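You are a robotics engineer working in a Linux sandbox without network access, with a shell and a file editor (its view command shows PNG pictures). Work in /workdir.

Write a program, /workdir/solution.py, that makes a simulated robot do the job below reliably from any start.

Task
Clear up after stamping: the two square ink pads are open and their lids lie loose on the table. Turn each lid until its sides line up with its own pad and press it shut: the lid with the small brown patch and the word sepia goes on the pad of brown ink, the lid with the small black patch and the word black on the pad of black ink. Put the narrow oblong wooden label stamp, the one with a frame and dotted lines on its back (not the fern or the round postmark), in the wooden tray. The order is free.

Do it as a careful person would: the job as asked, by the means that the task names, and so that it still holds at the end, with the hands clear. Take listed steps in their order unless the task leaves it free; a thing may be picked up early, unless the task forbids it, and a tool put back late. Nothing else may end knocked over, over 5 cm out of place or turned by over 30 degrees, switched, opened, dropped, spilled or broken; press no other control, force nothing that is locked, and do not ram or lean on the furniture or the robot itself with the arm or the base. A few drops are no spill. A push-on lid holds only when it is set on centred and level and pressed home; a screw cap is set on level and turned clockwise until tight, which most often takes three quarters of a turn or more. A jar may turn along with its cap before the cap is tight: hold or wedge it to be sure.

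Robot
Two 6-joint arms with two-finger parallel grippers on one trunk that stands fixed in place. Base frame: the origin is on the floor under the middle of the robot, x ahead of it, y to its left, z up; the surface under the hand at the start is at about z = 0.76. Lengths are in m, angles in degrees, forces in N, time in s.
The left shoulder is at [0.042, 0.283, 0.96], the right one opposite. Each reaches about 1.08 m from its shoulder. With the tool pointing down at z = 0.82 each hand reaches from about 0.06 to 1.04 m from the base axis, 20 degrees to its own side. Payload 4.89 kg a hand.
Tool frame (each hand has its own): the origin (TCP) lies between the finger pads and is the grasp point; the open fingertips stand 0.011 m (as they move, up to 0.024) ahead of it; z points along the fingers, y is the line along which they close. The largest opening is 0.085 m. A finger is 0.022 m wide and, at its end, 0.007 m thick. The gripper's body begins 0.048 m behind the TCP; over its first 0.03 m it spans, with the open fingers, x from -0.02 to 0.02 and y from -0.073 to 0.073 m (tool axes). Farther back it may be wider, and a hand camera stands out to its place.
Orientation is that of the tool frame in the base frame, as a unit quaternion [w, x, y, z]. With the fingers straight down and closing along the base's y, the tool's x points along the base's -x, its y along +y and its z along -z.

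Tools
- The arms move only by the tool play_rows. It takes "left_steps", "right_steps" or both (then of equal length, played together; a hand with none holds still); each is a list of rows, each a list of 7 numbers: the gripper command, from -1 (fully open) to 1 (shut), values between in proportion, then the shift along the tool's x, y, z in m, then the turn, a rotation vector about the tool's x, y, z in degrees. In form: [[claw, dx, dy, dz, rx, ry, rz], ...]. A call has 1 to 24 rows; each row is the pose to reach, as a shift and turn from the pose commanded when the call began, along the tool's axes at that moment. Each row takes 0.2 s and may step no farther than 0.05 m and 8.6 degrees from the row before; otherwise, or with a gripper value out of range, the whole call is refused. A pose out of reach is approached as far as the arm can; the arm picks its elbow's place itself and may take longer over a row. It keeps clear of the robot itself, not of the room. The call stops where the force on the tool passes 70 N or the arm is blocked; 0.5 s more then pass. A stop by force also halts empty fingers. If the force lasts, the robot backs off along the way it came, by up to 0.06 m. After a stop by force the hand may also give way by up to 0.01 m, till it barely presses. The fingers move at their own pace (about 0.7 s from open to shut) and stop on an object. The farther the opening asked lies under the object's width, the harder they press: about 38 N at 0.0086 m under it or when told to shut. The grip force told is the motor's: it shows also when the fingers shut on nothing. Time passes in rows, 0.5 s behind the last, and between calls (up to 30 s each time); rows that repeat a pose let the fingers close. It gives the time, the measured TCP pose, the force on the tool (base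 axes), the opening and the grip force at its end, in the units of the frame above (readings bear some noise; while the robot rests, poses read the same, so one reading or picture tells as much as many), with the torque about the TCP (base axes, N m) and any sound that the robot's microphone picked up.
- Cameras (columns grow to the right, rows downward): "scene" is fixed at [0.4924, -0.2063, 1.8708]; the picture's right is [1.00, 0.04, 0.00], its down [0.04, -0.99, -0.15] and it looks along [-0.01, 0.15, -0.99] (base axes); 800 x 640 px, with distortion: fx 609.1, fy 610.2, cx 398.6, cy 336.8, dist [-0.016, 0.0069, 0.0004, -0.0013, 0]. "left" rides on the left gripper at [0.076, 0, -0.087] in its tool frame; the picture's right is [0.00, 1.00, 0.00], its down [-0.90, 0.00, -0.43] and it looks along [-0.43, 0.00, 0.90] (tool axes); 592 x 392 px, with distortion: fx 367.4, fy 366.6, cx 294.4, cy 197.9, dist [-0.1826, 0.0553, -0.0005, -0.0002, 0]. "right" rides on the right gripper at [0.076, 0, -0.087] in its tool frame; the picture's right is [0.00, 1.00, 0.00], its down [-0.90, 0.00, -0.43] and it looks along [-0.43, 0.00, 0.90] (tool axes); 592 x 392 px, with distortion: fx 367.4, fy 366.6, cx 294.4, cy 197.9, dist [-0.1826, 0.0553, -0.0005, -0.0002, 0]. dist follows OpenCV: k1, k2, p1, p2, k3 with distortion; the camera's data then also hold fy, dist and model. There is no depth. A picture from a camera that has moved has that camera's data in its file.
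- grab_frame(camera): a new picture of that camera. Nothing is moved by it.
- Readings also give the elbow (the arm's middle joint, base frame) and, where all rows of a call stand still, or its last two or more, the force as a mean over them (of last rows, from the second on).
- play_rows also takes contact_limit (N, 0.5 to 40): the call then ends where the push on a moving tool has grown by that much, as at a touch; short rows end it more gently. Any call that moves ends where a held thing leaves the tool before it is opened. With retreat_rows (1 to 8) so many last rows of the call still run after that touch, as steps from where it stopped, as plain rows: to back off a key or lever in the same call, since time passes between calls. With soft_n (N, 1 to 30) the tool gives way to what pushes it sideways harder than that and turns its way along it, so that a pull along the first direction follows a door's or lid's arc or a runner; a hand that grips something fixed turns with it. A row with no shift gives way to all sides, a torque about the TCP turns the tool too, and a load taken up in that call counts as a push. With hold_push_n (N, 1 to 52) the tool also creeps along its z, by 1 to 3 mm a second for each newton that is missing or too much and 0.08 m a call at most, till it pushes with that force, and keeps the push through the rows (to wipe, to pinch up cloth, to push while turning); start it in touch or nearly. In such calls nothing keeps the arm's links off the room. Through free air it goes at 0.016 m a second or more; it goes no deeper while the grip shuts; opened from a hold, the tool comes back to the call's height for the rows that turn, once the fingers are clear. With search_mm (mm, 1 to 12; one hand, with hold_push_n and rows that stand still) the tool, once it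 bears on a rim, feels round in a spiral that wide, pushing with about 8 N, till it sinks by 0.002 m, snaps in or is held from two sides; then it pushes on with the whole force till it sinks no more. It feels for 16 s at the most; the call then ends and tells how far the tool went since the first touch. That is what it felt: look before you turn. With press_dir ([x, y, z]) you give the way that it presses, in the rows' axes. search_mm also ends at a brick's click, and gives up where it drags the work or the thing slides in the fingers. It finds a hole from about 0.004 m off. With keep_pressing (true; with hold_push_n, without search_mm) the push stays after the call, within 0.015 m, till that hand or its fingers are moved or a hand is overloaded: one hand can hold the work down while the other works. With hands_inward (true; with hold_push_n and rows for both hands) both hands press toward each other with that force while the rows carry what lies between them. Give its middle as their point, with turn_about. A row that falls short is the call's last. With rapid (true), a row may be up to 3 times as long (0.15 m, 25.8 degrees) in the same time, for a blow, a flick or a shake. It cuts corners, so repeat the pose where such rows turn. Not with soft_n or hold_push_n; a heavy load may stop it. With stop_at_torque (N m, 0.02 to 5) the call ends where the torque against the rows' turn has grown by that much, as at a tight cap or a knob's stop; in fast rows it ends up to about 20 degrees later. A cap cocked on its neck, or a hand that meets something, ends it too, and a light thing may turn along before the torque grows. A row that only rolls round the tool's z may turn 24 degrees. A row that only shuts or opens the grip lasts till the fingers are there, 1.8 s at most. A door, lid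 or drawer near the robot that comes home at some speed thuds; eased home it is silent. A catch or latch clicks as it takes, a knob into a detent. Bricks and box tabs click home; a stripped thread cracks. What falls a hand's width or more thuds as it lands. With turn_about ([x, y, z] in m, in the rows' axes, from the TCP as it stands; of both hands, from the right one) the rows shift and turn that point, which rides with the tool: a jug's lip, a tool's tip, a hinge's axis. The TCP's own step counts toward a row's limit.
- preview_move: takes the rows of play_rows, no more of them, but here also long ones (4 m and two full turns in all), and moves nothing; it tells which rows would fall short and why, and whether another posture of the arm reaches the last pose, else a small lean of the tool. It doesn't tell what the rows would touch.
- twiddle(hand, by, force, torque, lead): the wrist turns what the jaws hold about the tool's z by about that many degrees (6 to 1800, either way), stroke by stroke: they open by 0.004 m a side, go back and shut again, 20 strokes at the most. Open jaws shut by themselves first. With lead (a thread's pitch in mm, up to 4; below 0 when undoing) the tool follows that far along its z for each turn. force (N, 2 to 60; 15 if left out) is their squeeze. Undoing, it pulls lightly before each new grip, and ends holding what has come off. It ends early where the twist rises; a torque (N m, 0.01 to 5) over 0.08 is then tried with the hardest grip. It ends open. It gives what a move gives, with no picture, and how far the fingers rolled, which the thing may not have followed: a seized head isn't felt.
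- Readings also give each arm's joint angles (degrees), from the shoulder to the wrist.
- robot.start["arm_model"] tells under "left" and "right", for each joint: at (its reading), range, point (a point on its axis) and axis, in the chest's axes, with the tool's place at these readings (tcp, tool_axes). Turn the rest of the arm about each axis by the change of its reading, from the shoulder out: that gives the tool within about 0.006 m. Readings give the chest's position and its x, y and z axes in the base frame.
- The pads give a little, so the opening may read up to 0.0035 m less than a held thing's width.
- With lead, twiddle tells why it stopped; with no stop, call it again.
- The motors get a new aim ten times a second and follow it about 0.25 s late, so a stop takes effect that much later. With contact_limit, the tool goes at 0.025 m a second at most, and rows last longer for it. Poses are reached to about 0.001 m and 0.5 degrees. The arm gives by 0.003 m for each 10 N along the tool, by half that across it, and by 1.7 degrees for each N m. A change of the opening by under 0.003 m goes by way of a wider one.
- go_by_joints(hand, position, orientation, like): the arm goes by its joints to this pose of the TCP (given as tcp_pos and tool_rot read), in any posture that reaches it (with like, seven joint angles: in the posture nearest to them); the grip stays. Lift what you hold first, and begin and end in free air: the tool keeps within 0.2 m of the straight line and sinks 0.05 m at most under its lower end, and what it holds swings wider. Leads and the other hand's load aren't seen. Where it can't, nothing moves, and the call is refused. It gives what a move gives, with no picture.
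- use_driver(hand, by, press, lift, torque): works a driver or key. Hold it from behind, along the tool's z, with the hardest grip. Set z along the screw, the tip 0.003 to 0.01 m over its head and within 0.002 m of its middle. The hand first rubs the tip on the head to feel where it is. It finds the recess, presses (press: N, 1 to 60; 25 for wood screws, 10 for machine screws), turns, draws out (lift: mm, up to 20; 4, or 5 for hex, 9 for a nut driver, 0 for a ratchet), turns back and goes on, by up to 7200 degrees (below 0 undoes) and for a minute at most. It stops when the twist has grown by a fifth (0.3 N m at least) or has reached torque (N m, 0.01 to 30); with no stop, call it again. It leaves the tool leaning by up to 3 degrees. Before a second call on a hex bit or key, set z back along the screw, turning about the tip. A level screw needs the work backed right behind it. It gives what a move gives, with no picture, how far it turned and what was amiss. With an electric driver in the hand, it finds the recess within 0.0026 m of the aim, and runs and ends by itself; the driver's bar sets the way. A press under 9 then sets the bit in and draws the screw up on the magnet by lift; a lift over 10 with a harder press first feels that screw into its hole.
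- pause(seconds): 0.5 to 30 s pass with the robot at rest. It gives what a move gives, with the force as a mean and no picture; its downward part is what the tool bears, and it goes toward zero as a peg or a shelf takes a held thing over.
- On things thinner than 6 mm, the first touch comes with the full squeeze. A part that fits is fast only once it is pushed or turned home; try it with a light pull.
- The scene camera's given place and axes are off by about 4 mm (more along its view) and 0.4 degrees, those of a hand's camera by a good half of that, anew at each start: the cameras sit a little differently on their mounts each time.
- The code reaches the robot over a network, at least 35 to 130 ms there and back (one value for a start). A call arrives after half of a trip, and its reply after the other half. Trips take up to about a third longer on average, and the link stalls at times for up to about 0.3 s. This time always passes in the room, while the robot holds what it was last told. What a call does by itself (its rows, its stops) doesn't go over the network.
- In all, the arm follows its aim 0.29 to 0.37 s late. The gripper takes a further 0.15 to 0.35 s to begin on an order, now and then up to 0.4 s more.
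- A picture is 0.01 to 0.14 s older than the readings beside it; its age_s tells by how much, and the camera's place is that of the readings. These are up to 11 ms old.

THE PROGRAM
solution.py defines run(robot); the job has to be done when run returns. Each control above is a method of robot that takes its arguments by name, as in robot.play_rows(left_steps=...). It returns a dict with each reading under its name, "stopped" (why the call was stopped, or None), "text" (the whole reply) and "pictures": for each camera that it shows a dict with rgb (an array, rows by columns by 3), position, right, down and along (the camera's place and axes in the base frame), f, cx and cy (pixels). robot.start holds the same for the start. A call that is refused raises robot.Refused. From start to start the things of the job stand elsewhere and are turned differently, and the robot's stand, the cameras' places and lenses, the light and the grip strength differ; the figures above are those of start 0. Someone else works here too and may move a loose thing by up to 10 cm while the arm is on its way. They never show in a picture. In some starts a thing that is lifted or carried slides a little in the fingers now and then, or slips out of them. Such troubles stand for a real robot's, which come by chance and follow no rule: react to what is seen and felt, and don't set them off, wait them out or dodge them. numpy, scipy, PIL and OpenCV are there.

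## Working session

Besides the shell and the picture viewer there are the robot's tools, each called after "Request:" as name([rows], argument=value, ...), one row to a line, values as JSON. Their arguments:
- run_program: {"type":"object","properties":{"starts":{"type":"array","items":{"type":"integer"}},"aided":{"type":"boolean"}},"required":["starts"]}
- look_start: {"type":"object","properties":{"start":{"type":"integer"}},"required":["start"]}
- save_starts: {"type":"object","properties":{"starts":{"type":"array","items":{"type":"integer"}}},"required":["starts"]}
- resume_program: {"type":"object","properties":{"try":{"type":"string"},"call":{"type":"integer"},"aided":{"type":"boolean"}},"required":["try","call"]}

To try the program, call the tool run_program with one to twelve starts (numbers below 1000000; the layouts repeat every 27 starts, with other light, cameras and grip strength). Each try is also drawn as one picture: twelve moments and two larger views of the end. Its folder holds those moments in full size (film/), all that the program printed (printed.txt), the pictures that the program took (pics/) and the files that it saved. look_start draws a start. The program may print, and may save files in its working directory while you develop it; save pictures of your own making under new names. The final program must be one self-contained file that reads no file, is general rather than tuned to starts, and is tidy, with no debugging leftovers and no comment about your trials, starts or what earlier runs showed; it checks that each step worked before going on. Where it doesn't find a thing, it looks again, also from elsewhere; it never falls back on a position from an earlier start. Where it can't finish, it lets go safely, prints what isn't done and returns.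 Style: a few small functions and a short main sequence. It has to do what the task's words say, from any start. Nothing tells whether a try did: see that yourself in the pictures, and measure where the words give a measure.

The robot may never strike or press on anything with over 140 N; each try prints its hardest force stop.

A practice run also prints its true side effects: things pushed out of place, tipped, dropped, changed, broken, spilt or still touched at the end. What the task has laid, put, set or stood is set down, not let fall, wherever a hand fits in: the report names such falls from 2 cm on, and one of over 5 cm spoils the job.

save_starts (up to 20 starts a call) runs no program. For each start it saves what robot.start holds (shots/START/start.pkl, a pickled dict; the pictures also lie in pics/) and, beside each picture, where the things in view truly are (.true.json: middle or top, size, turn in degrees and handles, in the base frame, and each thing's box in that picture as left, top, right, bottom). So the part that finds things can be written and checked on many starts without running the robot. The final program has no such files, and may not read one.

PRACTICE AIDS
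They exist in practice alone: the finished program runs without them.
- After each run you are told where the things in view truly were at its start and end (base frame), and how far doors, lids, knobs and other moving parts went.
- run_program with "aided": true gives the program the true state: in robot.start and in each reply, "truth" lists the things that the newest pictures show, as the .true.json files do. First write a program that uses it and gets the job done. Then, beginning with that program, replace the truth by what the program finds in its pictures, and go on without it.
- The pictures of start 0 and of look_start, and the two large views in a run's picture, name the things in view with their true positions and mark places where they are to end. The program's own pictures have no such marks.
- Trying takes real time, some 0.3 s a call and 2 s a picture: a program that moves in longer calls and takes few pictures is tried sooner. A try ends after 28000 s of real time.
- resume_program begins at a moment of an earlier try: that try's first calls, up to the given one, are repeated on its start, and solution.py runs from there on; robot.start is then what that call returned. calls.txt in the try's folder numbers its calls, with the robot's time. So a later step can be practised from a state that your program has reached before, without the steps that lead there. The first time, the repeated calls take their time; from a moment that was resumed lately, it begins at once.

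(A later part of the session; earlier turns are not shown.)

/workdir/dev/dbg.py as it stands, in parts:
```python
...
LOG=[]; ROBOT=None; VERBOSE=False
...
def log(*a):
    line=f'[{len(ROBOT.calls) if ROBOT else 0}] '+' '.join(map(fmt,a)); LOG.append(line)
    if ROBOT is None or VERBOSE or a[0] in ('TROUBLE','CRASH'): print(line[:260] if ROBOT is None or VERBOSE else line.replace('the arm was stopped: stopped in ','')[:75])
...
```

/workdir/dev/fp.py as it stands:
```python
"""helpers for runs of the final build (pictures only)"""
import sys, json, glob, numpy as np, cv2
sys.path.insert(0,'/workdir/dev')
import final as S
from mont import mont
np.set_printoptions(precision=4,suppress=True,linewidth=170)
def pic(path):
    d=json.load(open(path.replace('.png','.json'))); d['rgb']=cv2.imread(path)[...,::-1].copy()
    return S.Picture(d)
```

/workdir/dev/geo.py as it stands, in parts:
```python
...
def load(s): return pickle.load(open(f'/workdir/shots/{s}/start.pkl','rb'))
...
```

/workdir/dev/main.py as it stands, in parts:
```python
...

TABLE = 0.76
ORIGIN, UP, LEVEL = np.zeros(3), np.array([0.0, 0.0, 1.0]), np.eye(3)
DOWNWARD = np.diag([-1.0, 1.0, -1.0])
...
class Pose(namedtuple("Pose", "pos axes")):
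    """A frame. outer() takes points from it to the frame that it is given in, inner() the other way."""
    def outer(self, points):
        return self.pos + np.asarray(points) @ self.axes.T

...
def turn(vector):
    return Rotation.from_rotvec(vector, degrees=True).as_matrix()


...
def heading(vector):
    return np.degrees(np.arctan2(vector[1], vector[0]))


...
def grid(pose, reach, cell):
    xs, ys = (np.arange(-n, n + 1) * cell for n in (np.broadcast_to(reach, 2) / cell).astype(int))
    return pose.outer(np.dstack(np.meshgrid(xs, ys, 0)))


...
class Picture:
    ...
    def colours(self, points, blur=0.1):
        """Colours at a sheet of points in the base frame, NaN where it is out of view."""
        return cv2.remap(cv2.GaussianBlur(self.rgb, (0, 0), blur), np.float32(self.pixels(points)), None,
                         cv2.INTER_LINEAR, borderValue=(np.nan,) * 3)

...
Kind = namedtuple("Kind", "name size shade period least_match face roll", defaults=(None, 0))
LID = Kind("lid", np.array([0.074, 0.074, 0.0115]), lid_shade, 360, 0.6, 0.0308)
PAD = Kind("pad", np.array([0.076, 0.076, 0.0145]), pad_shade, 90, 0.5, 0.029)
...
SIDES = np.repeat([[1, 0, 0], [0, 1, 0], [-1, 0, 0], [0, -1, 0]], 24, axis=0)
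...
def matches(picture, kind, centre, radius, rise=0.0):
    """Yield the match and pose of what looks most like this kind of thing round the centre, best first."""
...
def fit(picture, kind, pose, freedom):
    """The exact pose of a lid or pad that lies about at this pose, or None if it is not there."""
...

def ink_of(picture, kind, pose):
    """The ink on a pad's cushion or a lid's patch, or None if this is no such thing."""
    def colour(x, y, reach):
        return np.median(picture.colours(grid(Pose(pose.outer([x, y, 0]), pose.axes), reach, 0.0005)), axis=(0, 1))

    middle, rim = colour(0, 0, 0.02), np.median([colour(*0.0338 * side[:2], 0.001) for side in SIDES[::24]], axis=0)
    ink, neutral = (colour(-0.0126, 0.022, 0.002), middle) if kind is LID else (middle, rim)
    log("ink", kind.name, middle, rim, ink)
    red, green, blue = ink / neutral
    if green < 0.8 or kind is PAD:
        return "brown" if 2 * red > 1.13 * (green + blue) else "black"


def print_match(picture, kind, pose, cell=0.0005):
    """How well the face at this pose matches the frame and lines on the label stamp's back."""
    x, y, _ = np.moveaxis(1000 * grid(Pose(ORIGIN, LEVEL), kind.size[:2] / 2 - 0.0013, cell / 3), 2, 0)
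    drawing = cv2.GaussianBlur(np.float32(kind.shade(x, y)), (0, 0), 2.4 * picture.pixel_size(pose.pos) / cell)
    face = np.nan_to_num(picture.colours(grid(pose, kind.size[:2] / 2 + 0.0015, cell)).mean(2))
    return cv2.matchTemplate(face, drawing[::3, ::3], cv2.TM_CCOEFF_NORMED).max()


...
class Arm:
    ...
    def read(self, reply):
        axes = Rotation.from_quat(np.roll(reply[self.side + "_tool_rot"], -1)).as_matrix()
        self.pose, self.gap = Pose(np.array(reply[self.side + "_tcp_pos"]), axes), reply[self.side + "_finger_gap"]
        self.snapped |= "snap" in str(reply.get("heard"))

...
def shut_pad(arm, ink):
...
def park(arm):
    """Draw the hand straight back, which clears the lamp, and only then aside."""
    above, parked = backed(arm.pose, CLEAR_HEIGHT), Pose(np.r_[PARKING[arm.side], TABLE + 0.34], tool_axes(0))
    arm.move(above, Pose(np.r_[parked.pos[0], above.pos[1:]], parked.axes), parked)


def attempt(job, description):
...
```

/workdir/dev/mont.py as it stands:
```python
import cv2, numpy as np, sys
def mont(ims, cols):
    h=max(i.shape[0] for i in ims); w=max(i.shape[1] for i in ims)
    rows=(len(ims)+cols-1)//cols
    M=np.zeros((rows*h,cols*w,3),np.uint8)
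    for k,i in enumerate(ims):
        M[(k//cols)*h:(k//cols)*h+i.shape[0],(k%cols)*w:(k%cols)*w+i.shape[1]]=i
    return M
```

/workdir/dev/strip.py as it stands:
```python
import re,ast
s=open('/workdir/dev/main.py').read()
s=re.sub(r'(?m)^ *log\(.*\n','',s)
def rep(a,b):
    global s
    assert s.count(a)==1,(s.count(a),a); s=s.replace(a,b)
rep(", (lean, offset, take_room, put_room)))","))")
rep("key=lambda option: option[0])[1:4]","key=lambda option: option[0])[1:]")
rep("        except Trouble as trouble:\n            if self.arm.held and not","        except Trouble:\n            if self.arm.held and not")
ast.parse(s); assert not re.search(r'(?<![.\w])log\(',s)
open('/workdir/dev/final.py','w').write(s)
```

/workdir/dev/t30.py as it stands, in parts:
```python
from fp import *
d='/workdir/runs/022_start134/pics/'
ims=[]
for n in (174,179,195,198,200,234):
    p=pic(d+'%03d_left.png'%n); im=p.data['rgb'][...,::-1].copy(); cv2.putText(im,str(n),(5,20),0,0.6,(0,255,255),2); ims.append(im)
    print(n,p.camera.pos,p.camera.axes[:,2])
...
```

View /workdir/dev/m0.png

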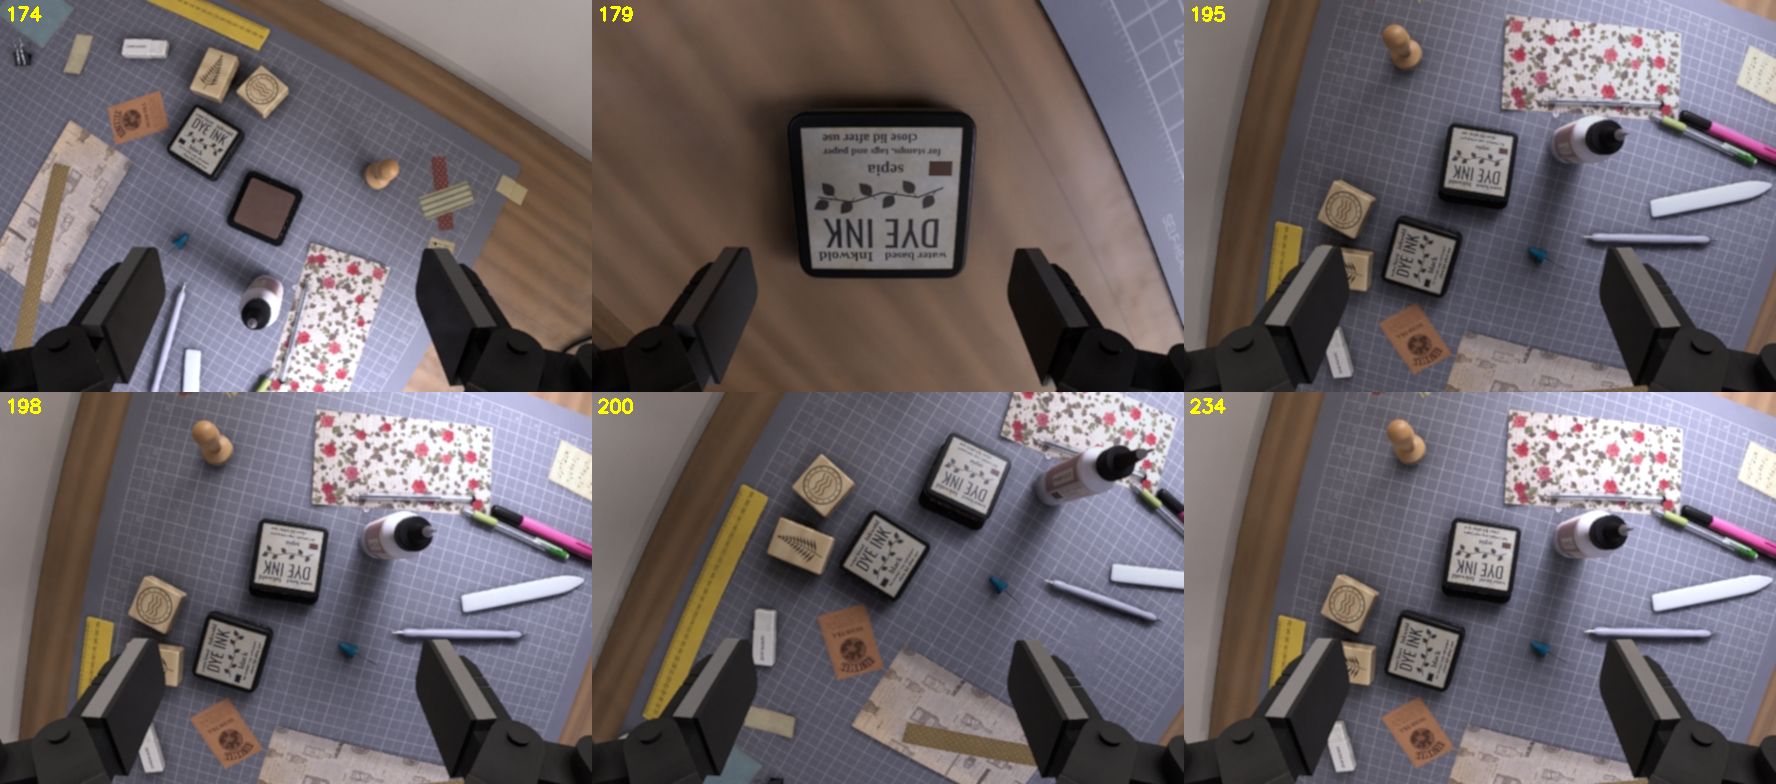

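```bash
cd /workdir/dev; cat > t31.py <<'EOF'
from fp import *
d='/workdir/runs/022_start134/pics/'
ims=[]
def vals(picture,pose):
    def colour(x, y, reach):
        return np.median(picture.colours(S.grid(S.Pose(pose.outer([x, y, 0]), pose.axes), reach, 0.0005)), axis=(0, 1))
    ink,mid=colour(-0.0126,0.022,0.002),colour(0,0,0.02)
    r,g,b=ink/mid
    return ink,mid,2*r/(g+b),g
for n,at in ((141,(0.92,0.21)),(144,(0.4,0.17)),(147,(0.4,0.17)),(179,(0.4,0.17)),(195,(0.886,0.11)),(198,(0.886,0.11)),(200,(0.886,0.11)),(234,(0.886,0.11))):
    p=pic(d+'%03d_left.png'%n)
    for k,(m,pose) in zip(range(2),S.matches(p,S.LID,np.array([*at,0]),0.25)):
        f=S.fit(p,S.LID,pose,S.SLIDE_AND_RISE) or S.fit(p,S.LID,pose,S.FREE)
        if f:
            print(n,round(m,3),f.pos,*vals(p,f))
            im=np.nan_to_num(p.colours(S.grid(f,0.055,0.0004)))[::-1,:,::-1].astype(np.uint8).copy(); cv2.putText(im,str(n),(5,20),0,0.6,(0,255,255),2); ims.append(im)
cv2.imwrite('m0.png',mont(ims,6))
EOF
python t31.py; cat inks.py | head -50; ls ../runs/022_start134/film
```

```text
141 0.769 [0.923  0.2107 0.7856] [45.3438 42.5938 45.8438] [118.5039 113.709  111.4062] 0.9735192 0.37458563
141 0.724 [0.8863 0.0988 0.7557] [78.25   62.4062 59.875 ] [78.6797 61.0146 58.666 ] 0.9734083 1.0228077
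144 0.802 [0.4029 0.1643 0.7771] [71.375  57.8125 56.6357] [125.7051 121.25   121.7031] 1.2053045 0.47680414
179 0.778 [0.4013 0.1722 0.7733] [65.5371 48.9521 46.5371] [117.6562 113.375  113.25  ] 1.3220001 0.431772
195 0.751 [0.9233 0.2098 0.7853] [44.1875 42.1406 42.5625] [109.6406 104.54   101.3906] 0.97952354 0.4031051
195 0.606 [0.8898 0.0952 0.787 ] [105.0371  91.2188  92.6621] [149.5312 144.5234 143.8828] 1.1017148 0.63116926
198 0.743 [0.9232 0.21   0.785 ] [48.4893 45.8037 47.5225] [124.7109 118.9023 115.4023] 0.97566813 0.38522127
198 0.593 [0.8897 0.0953 0.7874] [117.8418 102.748  104.9043] [167.8516 161.9414 161.2773] 1.0927544 0.63447666
200 0.755 [0.9239 0.2113 0.7856] [47.3281 45.3281 47.5781] [121.8105 116.6973 114.2148] 0.96532357 0.3884249
200 0.588 [0.8903 0.096  0.7879] [134.4434 123.8184 132.8359] [173.3281 168.6484 171.5469] 1.0283681 0.7341803
234 0.755 [0.9234 0.2098 0.7854] [53.0586 50.127  51.6191] [127.5    121.666  118.1406] 0.980396 0.41200456
234 0.604 [0.8899 0.0951 0.787 ] [121.2578 105.7617 107.1934] [174.1133 168.0703 167.7891] 1.0983596 0.6292707
import re,glob,sys,numpy as np
for f in sorted(glob.glob(f'../runs/{sys.argv[1]}*/log.txt')):
    out={}; white=None
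    for l in open(f):
        m=re.match(r'\S+ ink (\w+) \[(.*?)\] \[(.*?)\] \[(.*?)\]',l)
        if m:
            mid,rim,ink=(np.array(m[k].split(),float) for k in (2,3,4)); red=lambda c:2*c[0]/(c[1]+c[2])
            if m[1]=='lid': white=mid; v=red(ink)/red(mid); out.setdefault(('lid',v>1.12),[]).append((v,mid[1],mid[1]/rim[1]))
            else: v=red(ink)/red(white); out.setdefault(('pad',v>1.12),[]).append((v,red(ink)/red(rim),red(ink),mid[1]))
    print(f[8:-8],' '.join(f'{k[0]}{"B" if k[1] else "k"} '+'/'.join(f'{a:.2f}-{b:.2f}' if b<20 else f'{a:.0f}-{b:.0f}' for a,b in zip(np.min(v,0),np.max(v,0))) for k,v in sorted(out.items())))
00_0s.png
01_28s.png
02_92s.png
03_135s.png
04_197s.png
05_311s.png
06_406s.png
07_611s.png
08_696s.png
09_787s.png
10_960s.png
11_1079s.png
```

View /workdir/dev/m0.png

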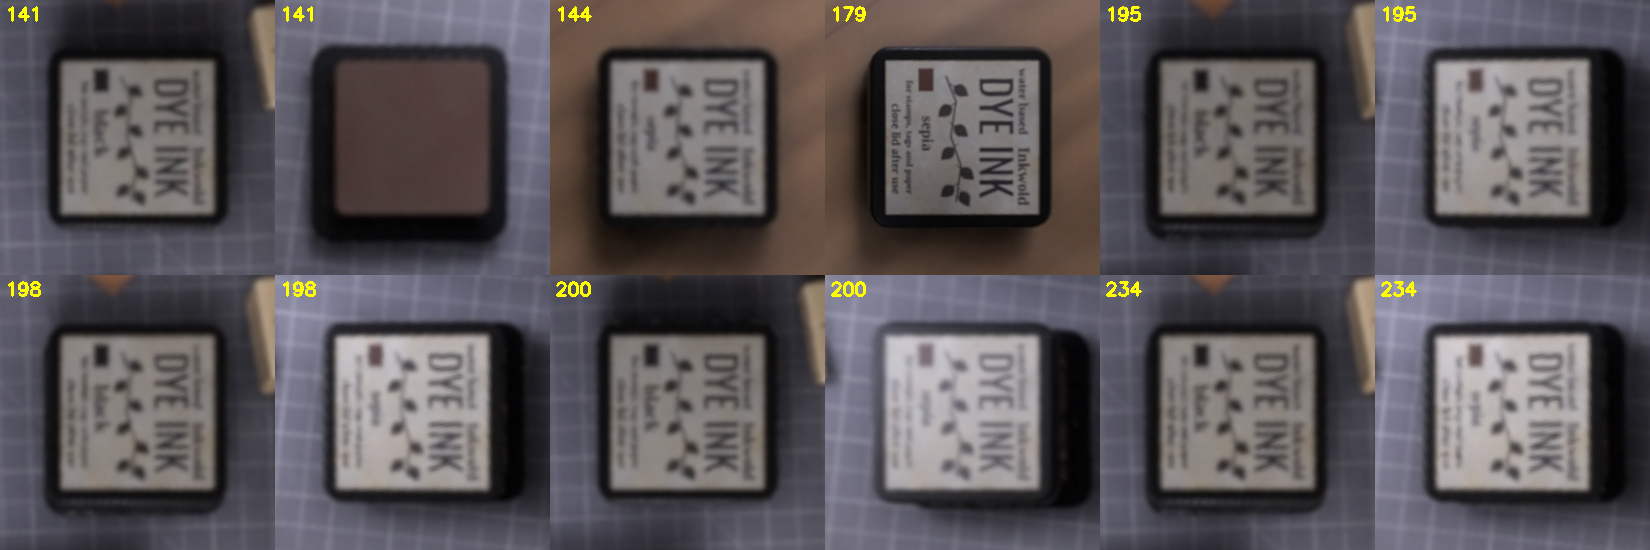

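```bash
cd /workdir/dev; nproc; cat > t32.py <<'EOF'
from fp import *
import pickle, multiprocessing as mp
cv2.setNumThreads(1)
def vals(picture,pose):
    def colour(x, y, reach):
        return np.median(picture.colours(S.grid(S.Pose(pose.outer([x, y, 0]), pose.axes), reach, 0.0005)), axis=(0, 1))
    rim=np.median([colour(*0.0338 * side[:2], 0.001) for side in S.SIDES[::24]], axis=0)
    return colour(-0.0126,0.022,0.002),colour(0,0,0.02),rim
def work(path):
    p=pic(path); out=[]
    if p.camera.pos[2]<1.0: return out
    a=p.camera.axes[:,2]; c=p.camera.pos+a*(S.TABLE-p.camera.pos[2])/a[2]
    for k,(m,pose) in zip(range(5),S.matches(p,S.LID,c,0.25)):
        if m<0.42: break
        f=S.fit(p,S.LID,pose,S.SLIDE_AND_RISE) or S.fit(p,S.LID,pose,S.FREE)
        out.append((path,m,pose.pos,f and f.pos,f and vals(p,f), f and np.nan_to_num(p.colours(S.grid(f,0.045,0.0009)))[::-1,:,::-1].astype(np.uint8)))
    return out
if __name__=='__main__':
    fs=[]
    for r in sorted(glob.glob('/workdir/runs/02[12]_*')+glob.glob('/workdir/runs/01[56]_*')):
        l=sorted(glob.glob(r+'/pics/*_left.png'))
        fs+=l[:70:3]+l[-1:]
    print(len(fs))
    with mp.Pool(4) as P: R=sum(P.map(work,fs,8),[])
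    pickle.dump(R,open('lidcases.pkl','wb')); print(len(R))
EOF
OMP_NUM_THREADS=1 OPENBLAS_NUM_THREADS=1 timeout 560 python t32.py
```

```text
2
849
```

```bash
cd /workdir/dev; ls -la lidcases.pkl; ps aux | grep t32 | head
```

```text
agent     7794  0.0  0.0   4320  2636 ?        S    23:23   0:00 grep t32
ls: cannot access 'lidcases.pkl': No such file or directory
```

```bash
cd /workdir/dev; sed -i 's/mp.Pool(4)/mp.Pool(2)/' t32.py; OMP_NUM_THREADS=1 OPENBLAS_NUM_THREADS=1 python t32.py
```

```text
849
Still running in the background as job /tmp/bash_jobs.1000/8e2eeefb9d7c (pid 7809).
```

```bash
cd /workdir/dev; cat > t33.py <<'EOF'
from fp import *
import pickle
R=pickle.load(open('lidcases.pkl','rb')); print(len(R))
F=[r for r in R if r[3] is not None]
print(len(F))
m=np.array([r[1] for r in F]); ratio=np.array([r[4][0]/r[4][1] for r in F])
old=2*ratio[:,0]/(ratio[:,1]+ratio[:,2]); g=ratio[:,1]
print('green hist',np.histogram(g,np.arange(0.2,1.3,0.05)))
lid=g<0.85
ab=1-ratio**2.2; new=ab[:,0]/ab[:,1]; new2=2*ab[:,0]/(ab[:,1]+ab[:,2])
for name,v,b in (('old',old,np.arange(0.9,1.5,0.02)),('new',new,np.arange(0.7,1.1,0.01)),('new2',new2,np.arange(0.7,1.1,0.01)),('match',m,np.arange(0.42,0.9,0.02))):
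    h,e=np.histogram(v[lid],b); print(name,' '.join(f'{x:.2f}:{n}' for x,n in zip(e,h) if n), v[lid].min(), v[lid].max())
print('no fit match',np.histogram([r[1] for r in R if r[3] is None],np.arange(0.42,0.9,0.04)))
ims=[]
idx=[i for i in np.argsort(m) if lid[i]][:24]+[i for i in np.argsort(abs(new-0.93)) if lid[i]][:24]+[i for i in np.argsort(abs(g-0.82))][:12]
for i in idx:
    im=cv2.resize(F[i][5],None,fx=1.4,fy=1.4); cv2.putText(im,f'{m[i]:.2f} {new[i]:.2f} {g[i]:.2f}',(2,12),0,0.45,(0,255,255),1); cv2.putText(im,F[i][0][14:].replace('_start',' ').replace('/pics/',' ')[:-9],(2,136),0,0.45,(0,255,255),1); ims.append(im)
cv2.imwrite('m0.png',mont(ims,12))
EOF
python t33.py
```

```text
1638
1306
green hist (array([ 22,  67,  90, 163, 195, 179,  95,  39,   9,   2,   1,   1,   0,  21, 106, 157,  76,  50,  11,   0,   2]), array([0.2 , 0.25, 0.3 , 0.35, 0.4 , 0.45, 0.5 , 0.55, 0.6 , 0.65, 0.7 , 0.75, 0.8 , 0.85, 0.9 , 0.95, 1.  , 1.05, 1.1 , 1.15, 1.2 , 1.25]))
old 0.90:13 0.92:67 0.94:134 0.96:154 0.98:78 1.00:22 1.02:13 1.04:4 1.06:6 1.08:8 1.10:6 1.12:16 1.14:35 1.16:39 1.18:64 1.20:59 1.22:43 1.24:30 1.26:18 1.28:14 1.30:10 1.32:3 1.34:5 1.36:5 1.38:1 1.40:3 1.42:1 1.44:1 0.7692932 1.4541136
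new 0.84:4 0.85:17 0.86:32 0.87:68 0.88:84 0.89:83 0.90:47 0.91:26 0.92:4 0.94:1 0.96:1 0.98:25 0.99:239 1.00:200 1.01:24 1.02:4 1.03:1 1.04:1 1.05:1 1.08:1 0.84184086 1.0832926
new2 0.82:1 0.83:3 0.84:13 0.85:28 0.86:52 0.87:72 0.88:77 0.89:56 0.90:48 0.91:8 0.92:5 0.93:2 0.95:1 0.96:1 0.98:1 0.99:36 1.00:162 1.01:194 1.02:71 1.03:17 1.04:3 1.05:1 1.06:2 1.07:3 1.08:1 1.09:1 0.8261831 1.264468
match 0.42:9 0.44:5 0.46:2 0.50:1 0.52:2 0.54:1 0.56:3 0.58:4 0.60:4 0.62:15 0.64:14 0.66:20 0.68:24 0.70:34 0.72:50 0.74:62 0.76:74 0.78:60 0.80:101 0.82:154 0.84:139 0.86:67 0.42349696159362793 0.9017525911331177
no fit match (array([245,  43,  24,   1,  13,   5,   1,   0,   0,   0,   0]), array([0.42, 0.46, 0.5 , 0.54, 0.58, 0.62, 0.66, 0.7 , 0.74, 0.78, 0.82, 0.86]))
```

View /workdir/dev/m0.png

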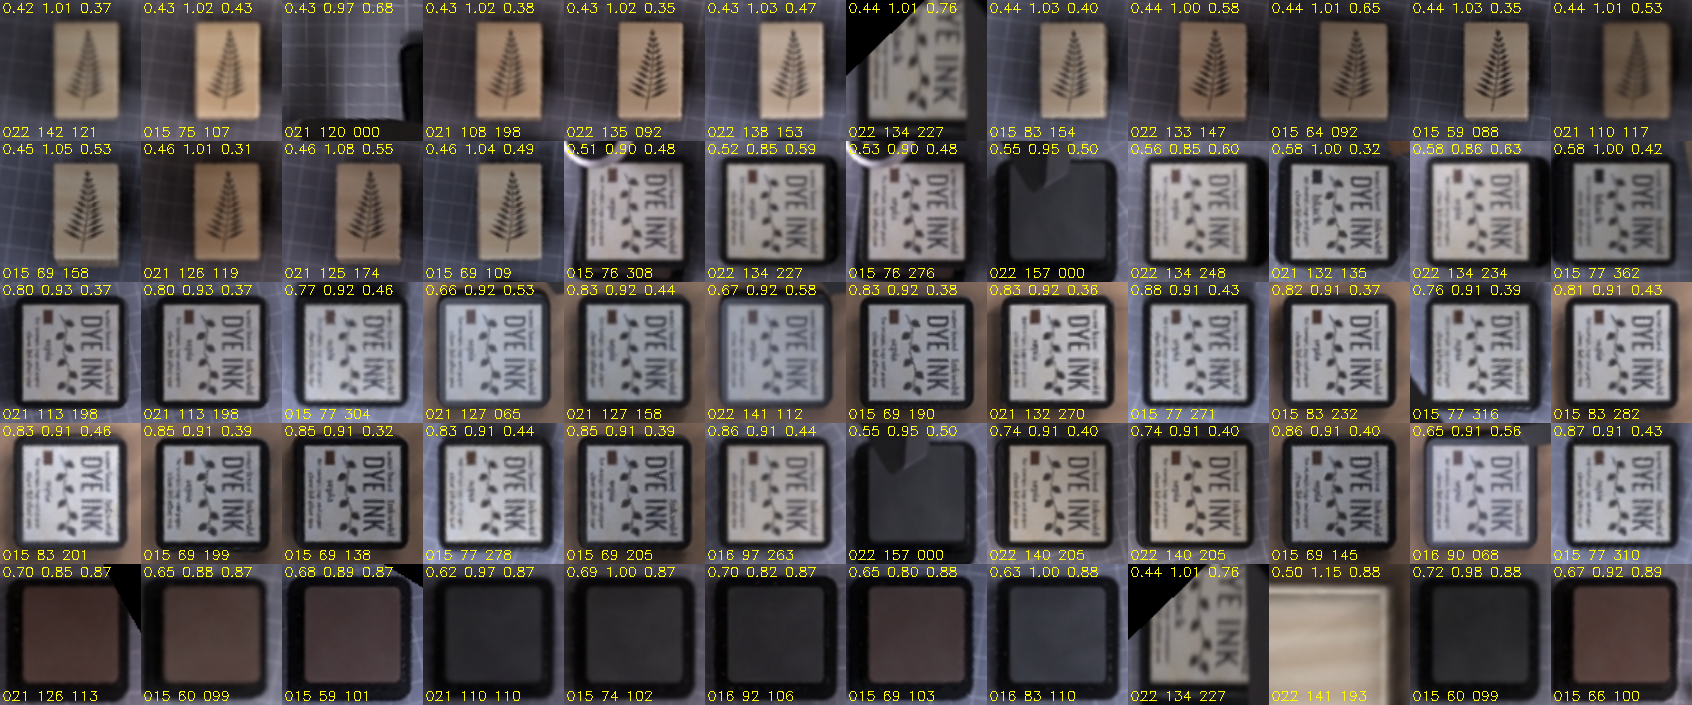

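```bash
cd /workdir/dev; cat > t34.py <<'EOF'
from fp import *
import pickle
R=pickle.load(open('lidcases.pkl','rb'))
F=[r for r in R if r[3] is not None and r[4][0][1]/r[4][1][1]>0.85 and r[1]>0.55]
mid=np.array([r[4][1] for r in F]); rim=np.array([r[4][2] for r in F]); ratio=mid/rim
old=2*ratio[:,0]/(ratio[:,1]+ratio[:,2]); rg=ratio[:,0]/ratio[:,1]
lin=mid**2.2; new=(lin[:,0]/lin[:,1])
for name,v,b in (('old',old,np.arange(0.8,1.7,0.02)),('rg',rg,np.arange(0.8,1.7,0.02)),('raw',mid[:,0]/mid[:,1],np.arange(0.8,1.7,0.02))):
    h,e=np.histogram(v,b); print(name,' '.join(f'{x:.2f}:{n}' for x,n in zip(e,h) if n), v.min(), v.max())
ims=[]
for i in np.argsort(abs(old-1.13))[:24]:
    im=cv2.resize(F[i][5],None,fx=1.4,fy=1.4); cv2.putText(im,f'{old[i]:.2f} {rg[i]:.2f}',(2,12),0,0.45,(0,255,255),1); cv2.putText(im,F[i][0][14:].replace('_start',' ').replace('/pics/',' ')[:-9],(2,136),0,0.45,(0,255,255),1); ims.append(im)
cv2.imwrite('m0.png',mont(ims,12))
EOF
python t34.py
```

```text
old 0.86:2 0.88:1 0.90:1 0.92:8 0.94:5 0.96:14 0.98:21 1.00:16 1.02:13 1.04:17 1.06:11 1.08:9 1.10:7 1.12:4 1.14:6 1.16:8 1.18:15 1.20:21 1.22:31 1.24:40 1.26:49 1.28:35 1.30:16 1.32:12 1.34:10 1.36:5 1.38:1 1.40:2 0.8691557 1.4021058
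rg 0.82:2 0.86:2 0.88:2 0.90:8 0.92:9 0.94:15 0.96:17 0.98:25 1.00:23 1.02:17 1.04:11 1.06:7 1.08:12 1.10:19 1.12:27 1.14:36 1.16:41 1.18:42 1.20:32 1.22:15 1.24:13 1.26:4 1.28:1 0.82740676 1.2842802
raw 0.94:14 0.96:19 0.98:22 1.00:18 1.02:13 1.04:19 1.06:9 1.08:4 1.18:3 1.20:25 1.22:34 1.24:47 1.26:31 1.28:43 1.30:35 1.32:28 1.34:4 1.36:8 1.38:4 0.94429755 1.3975817
```

View /workdir/dev/m0.png

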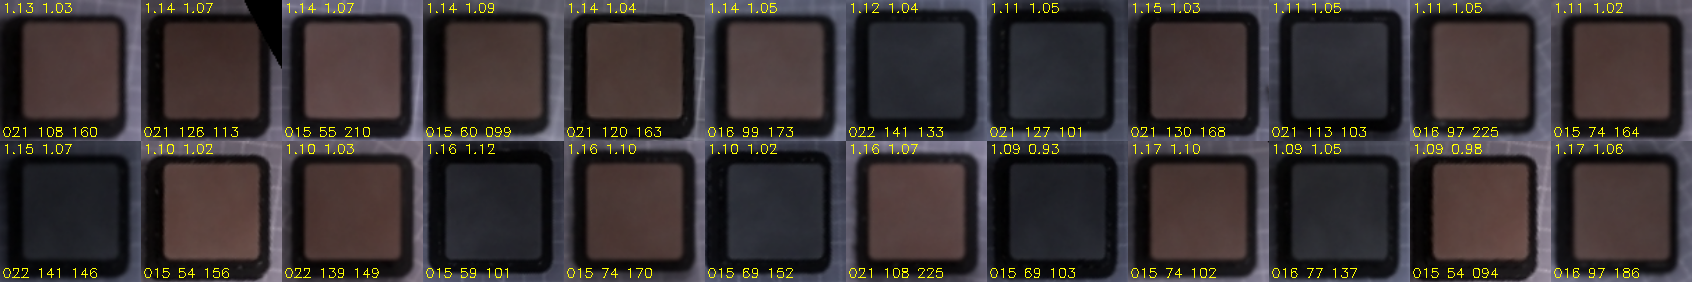

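```bash
cd /workdir/dev; cat > t35.py <<'EOF'
from fp import *
import pickle, multiprocessing as mp
cv2.setNumThreads(1)
def vals(picture,pose):
    def colour(x, y, reach):
        return np.median(picture.colours(S.grid(S.Pose(pose.outer([x, y, 0]), pose.axes), reach, 0.0005)), axis=(0, 1))
    rim=np.median([colour(*0.0338 * side[:2], 0.001) for side in S.SIDES[::24]], axis=0)
    around=np.nanmedian(picture.colours(S.grid(pose,0.15,0.003)),axis=(0,1))
    return colour(0,0,0.02),rim,around,np.median(picture.rgb,axis=(0,1))
def work(path):
    p=pic(path); out=[]
    a=p.camera.axes[:,2]; c=p.camera.pos+a*(S.TABLE-p.camera.pos[2])/a[2]
    if p.camera.pos[2]<1.0 or c[0]<0.7: return out
    for k,(m,pose) in zip(range(5),S.matches(p,S.PAD,c,0.25)):
        if m<0.42: break
        f=S.fit(p,S.PAD,pose,S.SLIDE)
        if f: out.append((path,m,pose.pos,f.pos,vals(p,f), np.nan_to_num(p.colours(S.grid(f,0.045,0.0009)))[::-1,:,::-1].astype(np.uint8)))
    return out
if __name__=='__main__':
    fs=[]
    for r in sorted(glob.glob('/workdir/runs/02[12]_*')+glob.glob('/workdir/runs/01[56]_*')):
        l=sorted(glob.glob(r+'/pics/*_left.png'))
        fs+=l[:70]
    print(len(fs))
    with mp.Pool(2) as P: R=sum(P.map(work,fs,8),[])
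    pickle.dump(R,open('padcases.pkl','wb')); print(len(R))
EOF
time OMP_NUM_THREADS=1 OPENBLAS_NUM_THREADS=1 python t35.py
cat > t36.py <<'EOF'
from fp import *
import pickle
F=pickle.load(open('padcases.pkl','rb'))
m=np.array([r[1] for r in F]); mid,rim,around,whole=(np.array([r[4][k] for r in F]) for k in range(4))
red=lambda c:2*c[:,0]/(c[:,1]+c[:,2]); rg=lambda c:c[:,0]/c[:,1]
ok=m>=0.5
for name,v in (('old',red(mid/rim)),('raw rg',rg(mid)),('raw red',red(mid)),('around rg',rg(mid/around)),('around red',red(mid/around)),('match',m)):
    h,e=np.histogram(v[ok],np.arange(0.4,1.8,0.02)); print(name,' '.join(f'{x:.2f}:{n}' for x,n in zip(e,h) if n), v.min().round(2), v.max().round(2))
old=red(mid/rim)
ims=[]
for i in [i for i in np.argsort(abs(old-1.13)) if ok[i]][:24]+[i for i in np.argsort(abs(rg(mid)-1.14)) if ok[i]][:12]+list(np.argsort(m)[:12])+list(np.argsort(abs(m-0.53))[:12]):
    im=cv2.resize(F[i][5],None,fx=1.4,fy=1.4); cv2.putText(im,f'{m[i]:.2f} {old[i]:.2f} {rg(mid)[i]:.2f}',(2,12),0,0.45,(0,255,255),1); cv2.putText(im,F[i][0][14:].replace('_start',' ').replace('/pics/',' ')[:-9],(2,136),0,0.45,(0,255,255),1); ims.append(im)
cv2.imwrite('m0.png',mont(ims,12))
EOF
python t36.py
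```

```text
2347
938
old 0.88:1 0.90:6 0.92:8 0.94:10 0.96:33 0.98:36 1.00:56 1.02:42 1.04:47 1.06:17 1.08:11 1.10:2 1.12:3 1.20:2 1.22:4 1.24:3 1.26:14 1.28:33 1.30:31 1.32:88 1.34:153 1.36:127 1.38:70 1.40:45 1.42:20 1.44:13 1.46:7 1.48:3 1.50:1 1.52:1 nan nan
raw rg 0.94:31 0.96:33 0.98:57 1.00:46 1.02:45 1.04:34 1.06:14 1.08:9 1.10:4 1.18:9 1.20:61 1.22:73 1.24:110 1.26:78 1.28:99 1.30:74 1.32:71 1.34:8 1.36:18 1.38:12 1.40:1 nan nan
raw red 0.86:22 0.88:9 0.90:32 0.92:46 0.94:33 0.96:43 0.98:25 1.00:30 1.02:17 1.04:5 1.06:9 1.08:2 1.18:42 1.20:65 1.22:44 1.24:97 1.26:31 1.28:63 1.30:111 1.32:38 1.34:35 1.36:46 1.38:9 1.40:19 1.42:6 1.44:8 nan nan
around rg 0.92:3 0.94:35 0.96:177 0.98:58 1.20:4 1.22:177 1.24:411 1.26:22 nan nan
around red 0.90:5 0.92:13 0.94:37 0.96:109 0.98:96 1.00:13 1.26:1 1.28:5 1.30:36 1.32:256 1.34:279 1.36:36 1.38:1 nan nan
match 0.50:1 0.52:1 0.54:2 0.64:2 0.68:1 0.70:5 0.72:7 0.74:18 0.76:26 0.78:47 0.80:56 0.82:78 0.84:121 0.86:150 0.88:194 0.90:140 0.92:42 0.94:1 0.42 0.94
real	7m15.022s
user	13m21.889s
sys	0m13.720s
```

View /workdir/dev/m0.png

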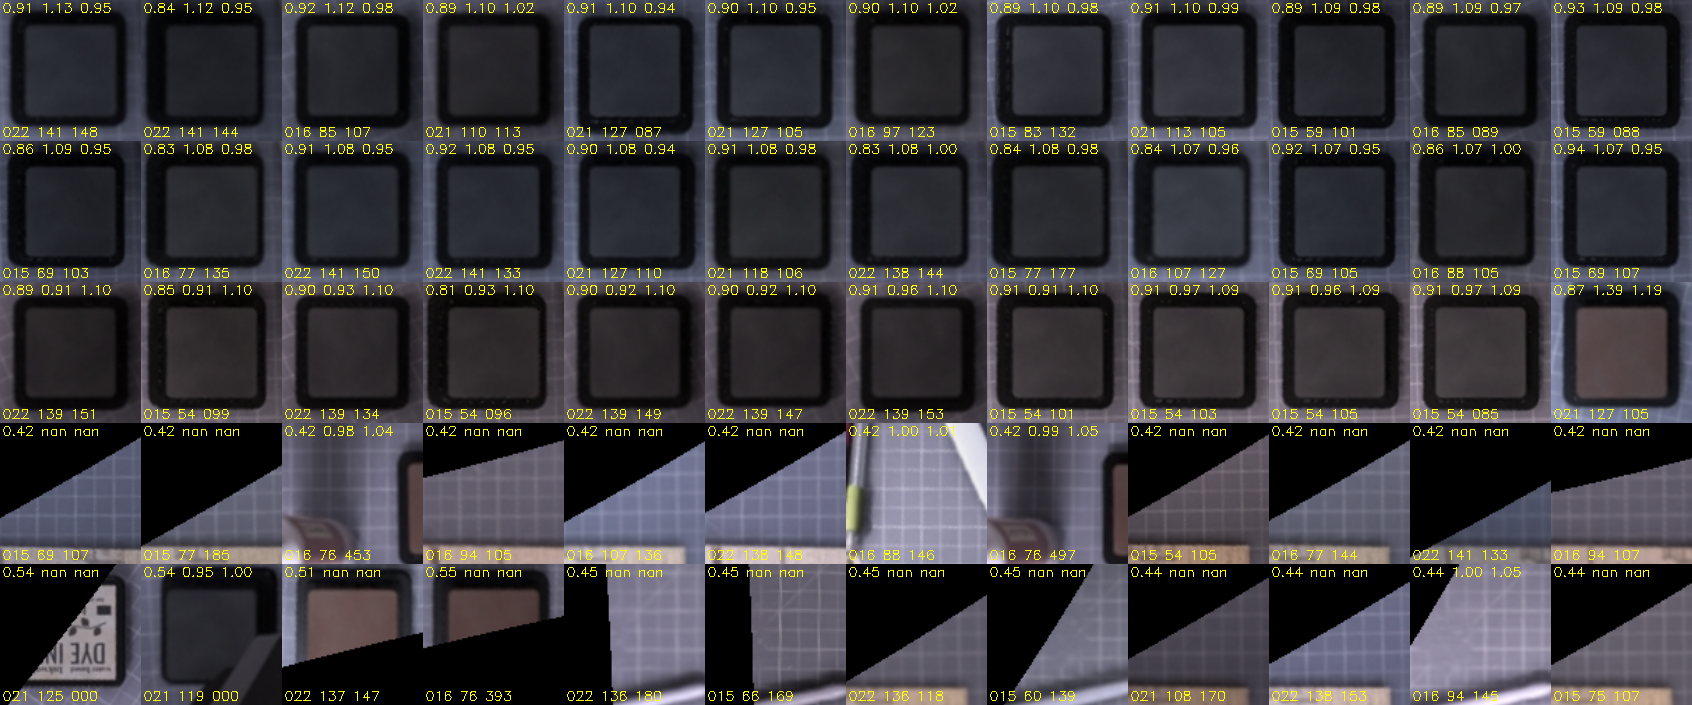

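```bash
cd /workdir/dev; python - <<'EOF'
s=open('main.py').read()
i=s.index('def ink_of'); j=s.index('def print_match')
print(s[i:j])
new='''def ink_of(picture, kind, pose):
    """The ink on a pad's cushion or a lid's patch, or None if this is no such thing."""
    def colour(x, y, reach):
        return np.median(picture.colours(grid(Pose(pose.outer([x, y, 0]), pose.axes), reach, 0.0005)), axis=(0, 1))

    if kind is PAD:  # the cushion against its surroundings
        red, green, _ = colour(0, 0, 0.02) / np.nanmedian(picture.colours(grid(pose, 0.15, 0.003)), axis=(0, 1))
        inked, brown = green > 0, red > 1.1 * green
    else:  # the light that the patch takes away from the label, whose hue glare does not change
        red, green, _ = 1 - (colour(-0.0126, 0.022, 0.002) / colour(0, 0, 0.02)) ** GAMMA
        inked, brown = green > 0.38, red < 0.955 * green
    log('ink', kind.name, inked, brown, round(red / green, 3), round(green, 2))
    return ("brown" if brown else "black") if inked else None


'''
s=s[:i]+new+s[j:]
def rep(a,b):
    global s
    assert s.count(a)==1,(s.count(a),a); s=s.replace(a,b)
rep("lid_shade, 360, 0.6, 0.0308","lid_shade, 360, 0.5, 0.0308")
rep("TABLE = 0.76\n","TABLE, GAMMA = 0.76, 2.2\n")
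open('main.py','w').write(s)
EOF
cat dbg.py; cat h2run.py | head -60; sed -n '/^def shut_pad/,$p' main.py
```

```text
def ink_of(picture, kind, pose):
    """The ink on a pad's cushion or a lid's patch, or None if this is no such thing."""
    def colour(x, y, reach):
        return np.median(picture.colours(grid(Pose(pose.outer([x, y, 0]), pose.axes), reach, 0.0005)), axis=(0, 1))

    middle, rim = colour(0, 0, 0.02), np.median([colour(*0.0338 * side[:2], 0.001) for side in SIDES[::24]], axis=0)
    ink, neutral = (colour(-0.0126, 0.022, 0.002), middle) if kind is LID else (middle, rim)
    log("ink", kind.name, middle, rim, ink)
    red, green, blue = ink / neutral
    if green < 0.8 or kind is PAD:
        return "brown" if 2 * red > 1.13 * (green + blue) else "black"





import pickle, time, zlib, traceback
LOG=[]; ROBOT=None; VERBOSE=False
def fmt(a):
    if isinstance(a,Pose):
        e=Rotation.from_matrix(a.axes).as_euler('ZYX',degrees=True); return '(%.4f %.4f %.4f | %.1f %.1f %.1f)'%(*a.pos,*e)
    if isinstance(a,np.ndarray): return np.array2string(a,precision=4,suppress_small=True,max_line_width=200)
    if isinstance(a,(float,np.floating)): return '%.3f'%a
    if isinstance(a,tuple): return '('+' '.join(map(fmt,a))+')'
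    return str(a)
def log(*a):
    line=f'[{len(ROBOT.calls) if ROBOT else 0}] '+' '.join(map(fmt,a)); LOG.append(line)
    if ROBOT is None or VERBOSE or a[0] in ('TROUBLE','CRASH'): print(line[:260] if ROBOT is None or VERBOSE else line.replace('the arm was stopped: stopped in ','')[:75])
class Recorder:
    def __init__(s,robot): s.robot=robot; s.start=robot.start; s.calls=[]; s.Refused=robot.Refused
    def __getattr__(s,name):
        def call(**k):
            r=getattr(s.robot,name)(**k); s.calls.append((name,k,dict(r)))
            if name!='grab_frame' and (r.get('stopped') or r.get('heard')): log('reply',str(r.get('stopped'))[:70],r.get('heard'))
            return r
        return call
CARRIES=[]; _co=Transfer.carry_over
def _carry(self,pose):
    CARRIES.append(dict(n=len(ROBOT.calls),side=self.arm.side,key=self.key,cloud=self.cloud,hold=tuple(self.hold),width=self.width,arm=tuple(self.arm.pose),pose=tuple(pose),source=tuple(self.source))); return _co(self,pose)
Transfer.carry_over=_carry
_run=run
def run(robot):
    global ROBOT
    ROBOT=Recorder(robot); t0=time.time()
    try: _run(ROBOT)
    except Exception: log('CRASH'); print(traceback.format_exc()[-900:])
    log('end',time.time()-t0,time.process_time())
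    if not VERBOSE:
        pickle.dump(CARRIES,open('carries.pkl','wb')); open('log.txt','w').write('\n'.join(LOG)+'\n'); pickle.dump((dict(robot.start),ROBOT.calls),open('rec.pkl','wb'))
def truth(arm):
    arm.look(); T=ROBOT.calls[-1][2]['truth']; T=T['things'] if isinstance(T,dict) else T
    return [(x['centre'],x['yaw'],x['tilt']) for x in T if 'label' in x['name']]
def _run(robot):
    global attempt
    def attempt(job, d):
        for _ in range(3):
            try: job(); return True
            except Trouble as t: log("TROUBLE", t)
        print('Not done', d)
    left, arm = Arm(robot, "left"), Arm(robot, "right")
    park(left)
    attempt(lambda: stow_stamp(arm), "first")
    tray = find(arm, TRAY); home = np.array([0.3, 0.0 if tray.pos[1] > -0.3 else -0.08, 0])
    k = int(abs(tray.pos[0]) * 1e4) % 3
    rims = [('rim', 90, 0.012), ('rim', 0, 0.008), ('rim', 90, -0.012), ('rim', 0, -0.008)]
    cases = [('side', tray.pos, 0.004), ('back', home, 0), ('end', tray.pos, 0.004)]
    for tag, dest, dz in rims[k:] + rims[:k] + cases[k:] + cases[:k]:
        try:
            top = find(arm, STAMP).shifted(0.004*UP); size = tuple(STAMP.size)
            if tag == 'rim':
                side = np.sign(tray.axes[:, 1] @ [1, 0.3, 0])
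                target = tray * Pose(np.array([0, side * (0.072 + dz), 0.025]), turn(dest * UP))
                hold, width = max((grasp(STAMP, q, 0, 0) for q in (0, 2)), key=lambda g: arm.reaches(top * g[0]))
                a = top * hold; b = max((target * Pose(ORIGIN, turn(y * UP)) * hold for y in (0, 180)), key=arm.reaches)
                arm.move(a.shifted(0.12*UP)); arm.grip(width + PLAY); arm.move(a.shifted(0.03*UP)); arm.feel(a, 8); arm.grip(width - SQUEEZE)
                arm.move(a.shifted(0.06*UP), b.shifted(0.04*UP), b.shifted(0.015*UP)); arm.feel(b.shifted(-0.01*UP), 4); arm.grip(OPEN)
                arm.move(arm.pose.shifted(0.12*UP)); top = target; tag = f'rim {dest} {dz}'
            elif tag == 'end':
                top, size = h_roll(arm, top*Pose(ORIGIN, turn(90*UP)), (0.034, 0.056, 0.025), 84, dest, dz, True)
            else:
                top, size = h_roll(arm, top, size, 72, dest, dz, True)
                if tag == 'back': top, size = h_roll(arm, top, size, 72, dest, dz)
        except Exception as e:
            print('harness', tag, repr(e)[:60])
            if 'not found' in str(e): return
            arm.move(arm.pose.shifted(0.05*UP)); arm.grip(OPEN); continue
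        arm.last_seen[STAMP.name, None] = top.shifted(np.array([-0.03, 0.04 * (k - 1), 0]))
        arm.move(*viewpoints(arm, [np.r_[top.pos[:2], TABLE]], 0.4)); t = truth(arm); print(len(ROBOT.calls), tag, t); log('view', tag, t)
        ok = attempt(lambda: stow_stamp(arm), tag); print('   ->', truth(arm))
        if not ok: return
def shut_pad(arm, ink):
    if not arm.mount_error.any():
        calibrate(arm, find(arm, LID, ink))
    if not arm.snapped:
        lid, pad = find(arm, LID, ink), arm.last_seen.get((PAD.name, ink))
        if not pad or distance(lid.pos, pad.pos) > 0.11:  # a lid that lies nearer may hide the pad
            pad = find(arm, PAD, ink)
        transfer = Transfer(arm, LID, ink, lid, [pad.shifted(SHUT_LID_OVER_PAD * UP)])
        transfer.run(transfer.press_shut)
    lid, pad = find(arm, LID, ink), arm.last_seen[PAD.name, ink]
    log("result", pad.inverse() * lid)
    require(distance(lid.pos, pad.pos) < 0.03, "the lid is not on its pad")


def park(arm):
    """Draw the hand straight back, which clears the lamp, and only then aside."""
    above, parked = backed(arm.pose, CLEAR_HEIGHT), Pose(np.r_[PARKING[arm.side], TABLE + 0.34], tool_axes(0))
    arm.move(above, Pose(np.r_[parked.pos[0], above.pos[1:]], parked.axes), parked)


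def attempt(job, description):
    for _ in range(10):
        try:
            return job()
        except Trouble as trouble:
            complaint = trouble
            log("TROUBLE", trouble)
    print(f"Not done: {description} ({complaint}).")


def run(robot):
    left, right = Arm(robot, "left"), Arm(robot, "right")
    for arm in (left, right):
        attempt(lambda: park(arm), f"moving the {arm.side} arm aside")
    attempt(lambda: stow_stamp(right), "putting the label stamp in the tray")
    attempt(lambda: park(right), "moving the right arm aside")
    for ink in ("black", "brown"):
        left.snapped = False
        attempt(lambda: shut_pad(left, ink), f"shutting the pad of {ink} ink")
    attempt(lambda: park(left), "moving the left arm aside")
```

```bash
cd /workdir/dev; cat > h3run.py <<'EOF'
def _run(robot):
    left = Arm(robot, "left")
    left.last_seen[PAD.name, "brown"] = Pose(np.array([0.886, 0.108, TABLE + 0.0145]), turn(7 * UP))
    left.last_seen[LID.name, "brown"] = Pose(np.array([0.886, 0.108, TABLE + 0.05]), turn(7 * UP))
    attempt(lambda: shut_pad(left, "brown"), "brown")
    print("\n".join(l[:150] for l in LOG if any(w in l for w in ("reply", "result", "plan", "mount", "calib"))))
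    park(left)
EOF
cat main.py dbg.py h3run.py > ../solution.py
cat > lastpics.py <<'EOF'
from fp import *
ims=[]
for r in sorted(glob.glob(f'/workdir/runs/{sys.argv[1]}*')):
    p=pic(sorted(glob.glob(r+'/pics/*_left.png'))[-1]); a=p.camera.axes[:,2]; c=p.camera.pos+a*(S.TABLE-p.camera.pos[2])/a[2]
    im=np.nan_to_num(p.colours(S.grid(S.Pose(np.r_[c[:2]+(0,0.02),0.775],S.turn(-90*S.UP)),(0.16,0.085),0.0008)))[::-1,:,::-1].astype(np.uint8).copy()
    out=[]
    for k,(m,pose) in zip(range(2),S.matches(p,S.LID,c,0.2,0.008)):
        f=S.fit(p,S.LID,pose,S.SLIDE_AND_RISE) or S.fit(p,S.LID,pose,S.FREE)
        if f: out.append(f'{S.ink_of(p,S.LID,f)} {f.pos[0]:.3f} {f.pos[1]:.3f} {f.pos[2]:.3f} {S.heading(f.axes[:,0])%90:.0f}')
    print(r[14:],sorted(out)); cv2.putText(im,r[14:],(3,14),0,0.5,(0,255,255),1); ims.append(im)
cv2.imwrite('m0.png',mont(ims,4))
EOF
python strip.py; python lastpics.py 022
```

```text
022_start133 ['black 0.891 0.157 0.780 26', 'brown 0.897 0.040 0.780 5']
022_start134 ['black 0.922 0.211 0.787 88']
022_start135 ['black 0.923 0.115 0.778 89', 'brown 0.879 0.011 0.778 8']
022_start136 ['black 0.881 0.089 0.785 7', 'brown 0.898 -0.014 0.784 4']
022_start137 ['black 0.853 0.140 0.779 81', 'brown 0.824 0.032 0.779 2']
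022_start138 ['black 0.921 0.169 0.780 88', 'brown 0.890 0.062 0.779 80']
022_start139 ['black 0.857 0.163 0.777 66', 'brown 0.870 0.041 0.778 31']
022_start140 ['black 0.868 0.115 0.780 89', 'brown 0.862 -0.015 0.779 76']
022_start141 ['black 0.917 0.115 0.785 89', 'brown 0.931 -0.007 0.785 11']
022_start142 ['black 0.911 0.186 0.788 7', 'brown 0.896 0.088 0.788 4']
022_start157 ['black 0.840 0.166 0.784 59', 'brown 0.833 0.034 0.783 0']
022_start158 ['black 0.918 0.168 0.783 88', 'brown 0.891 0.047 0.782 31']
```

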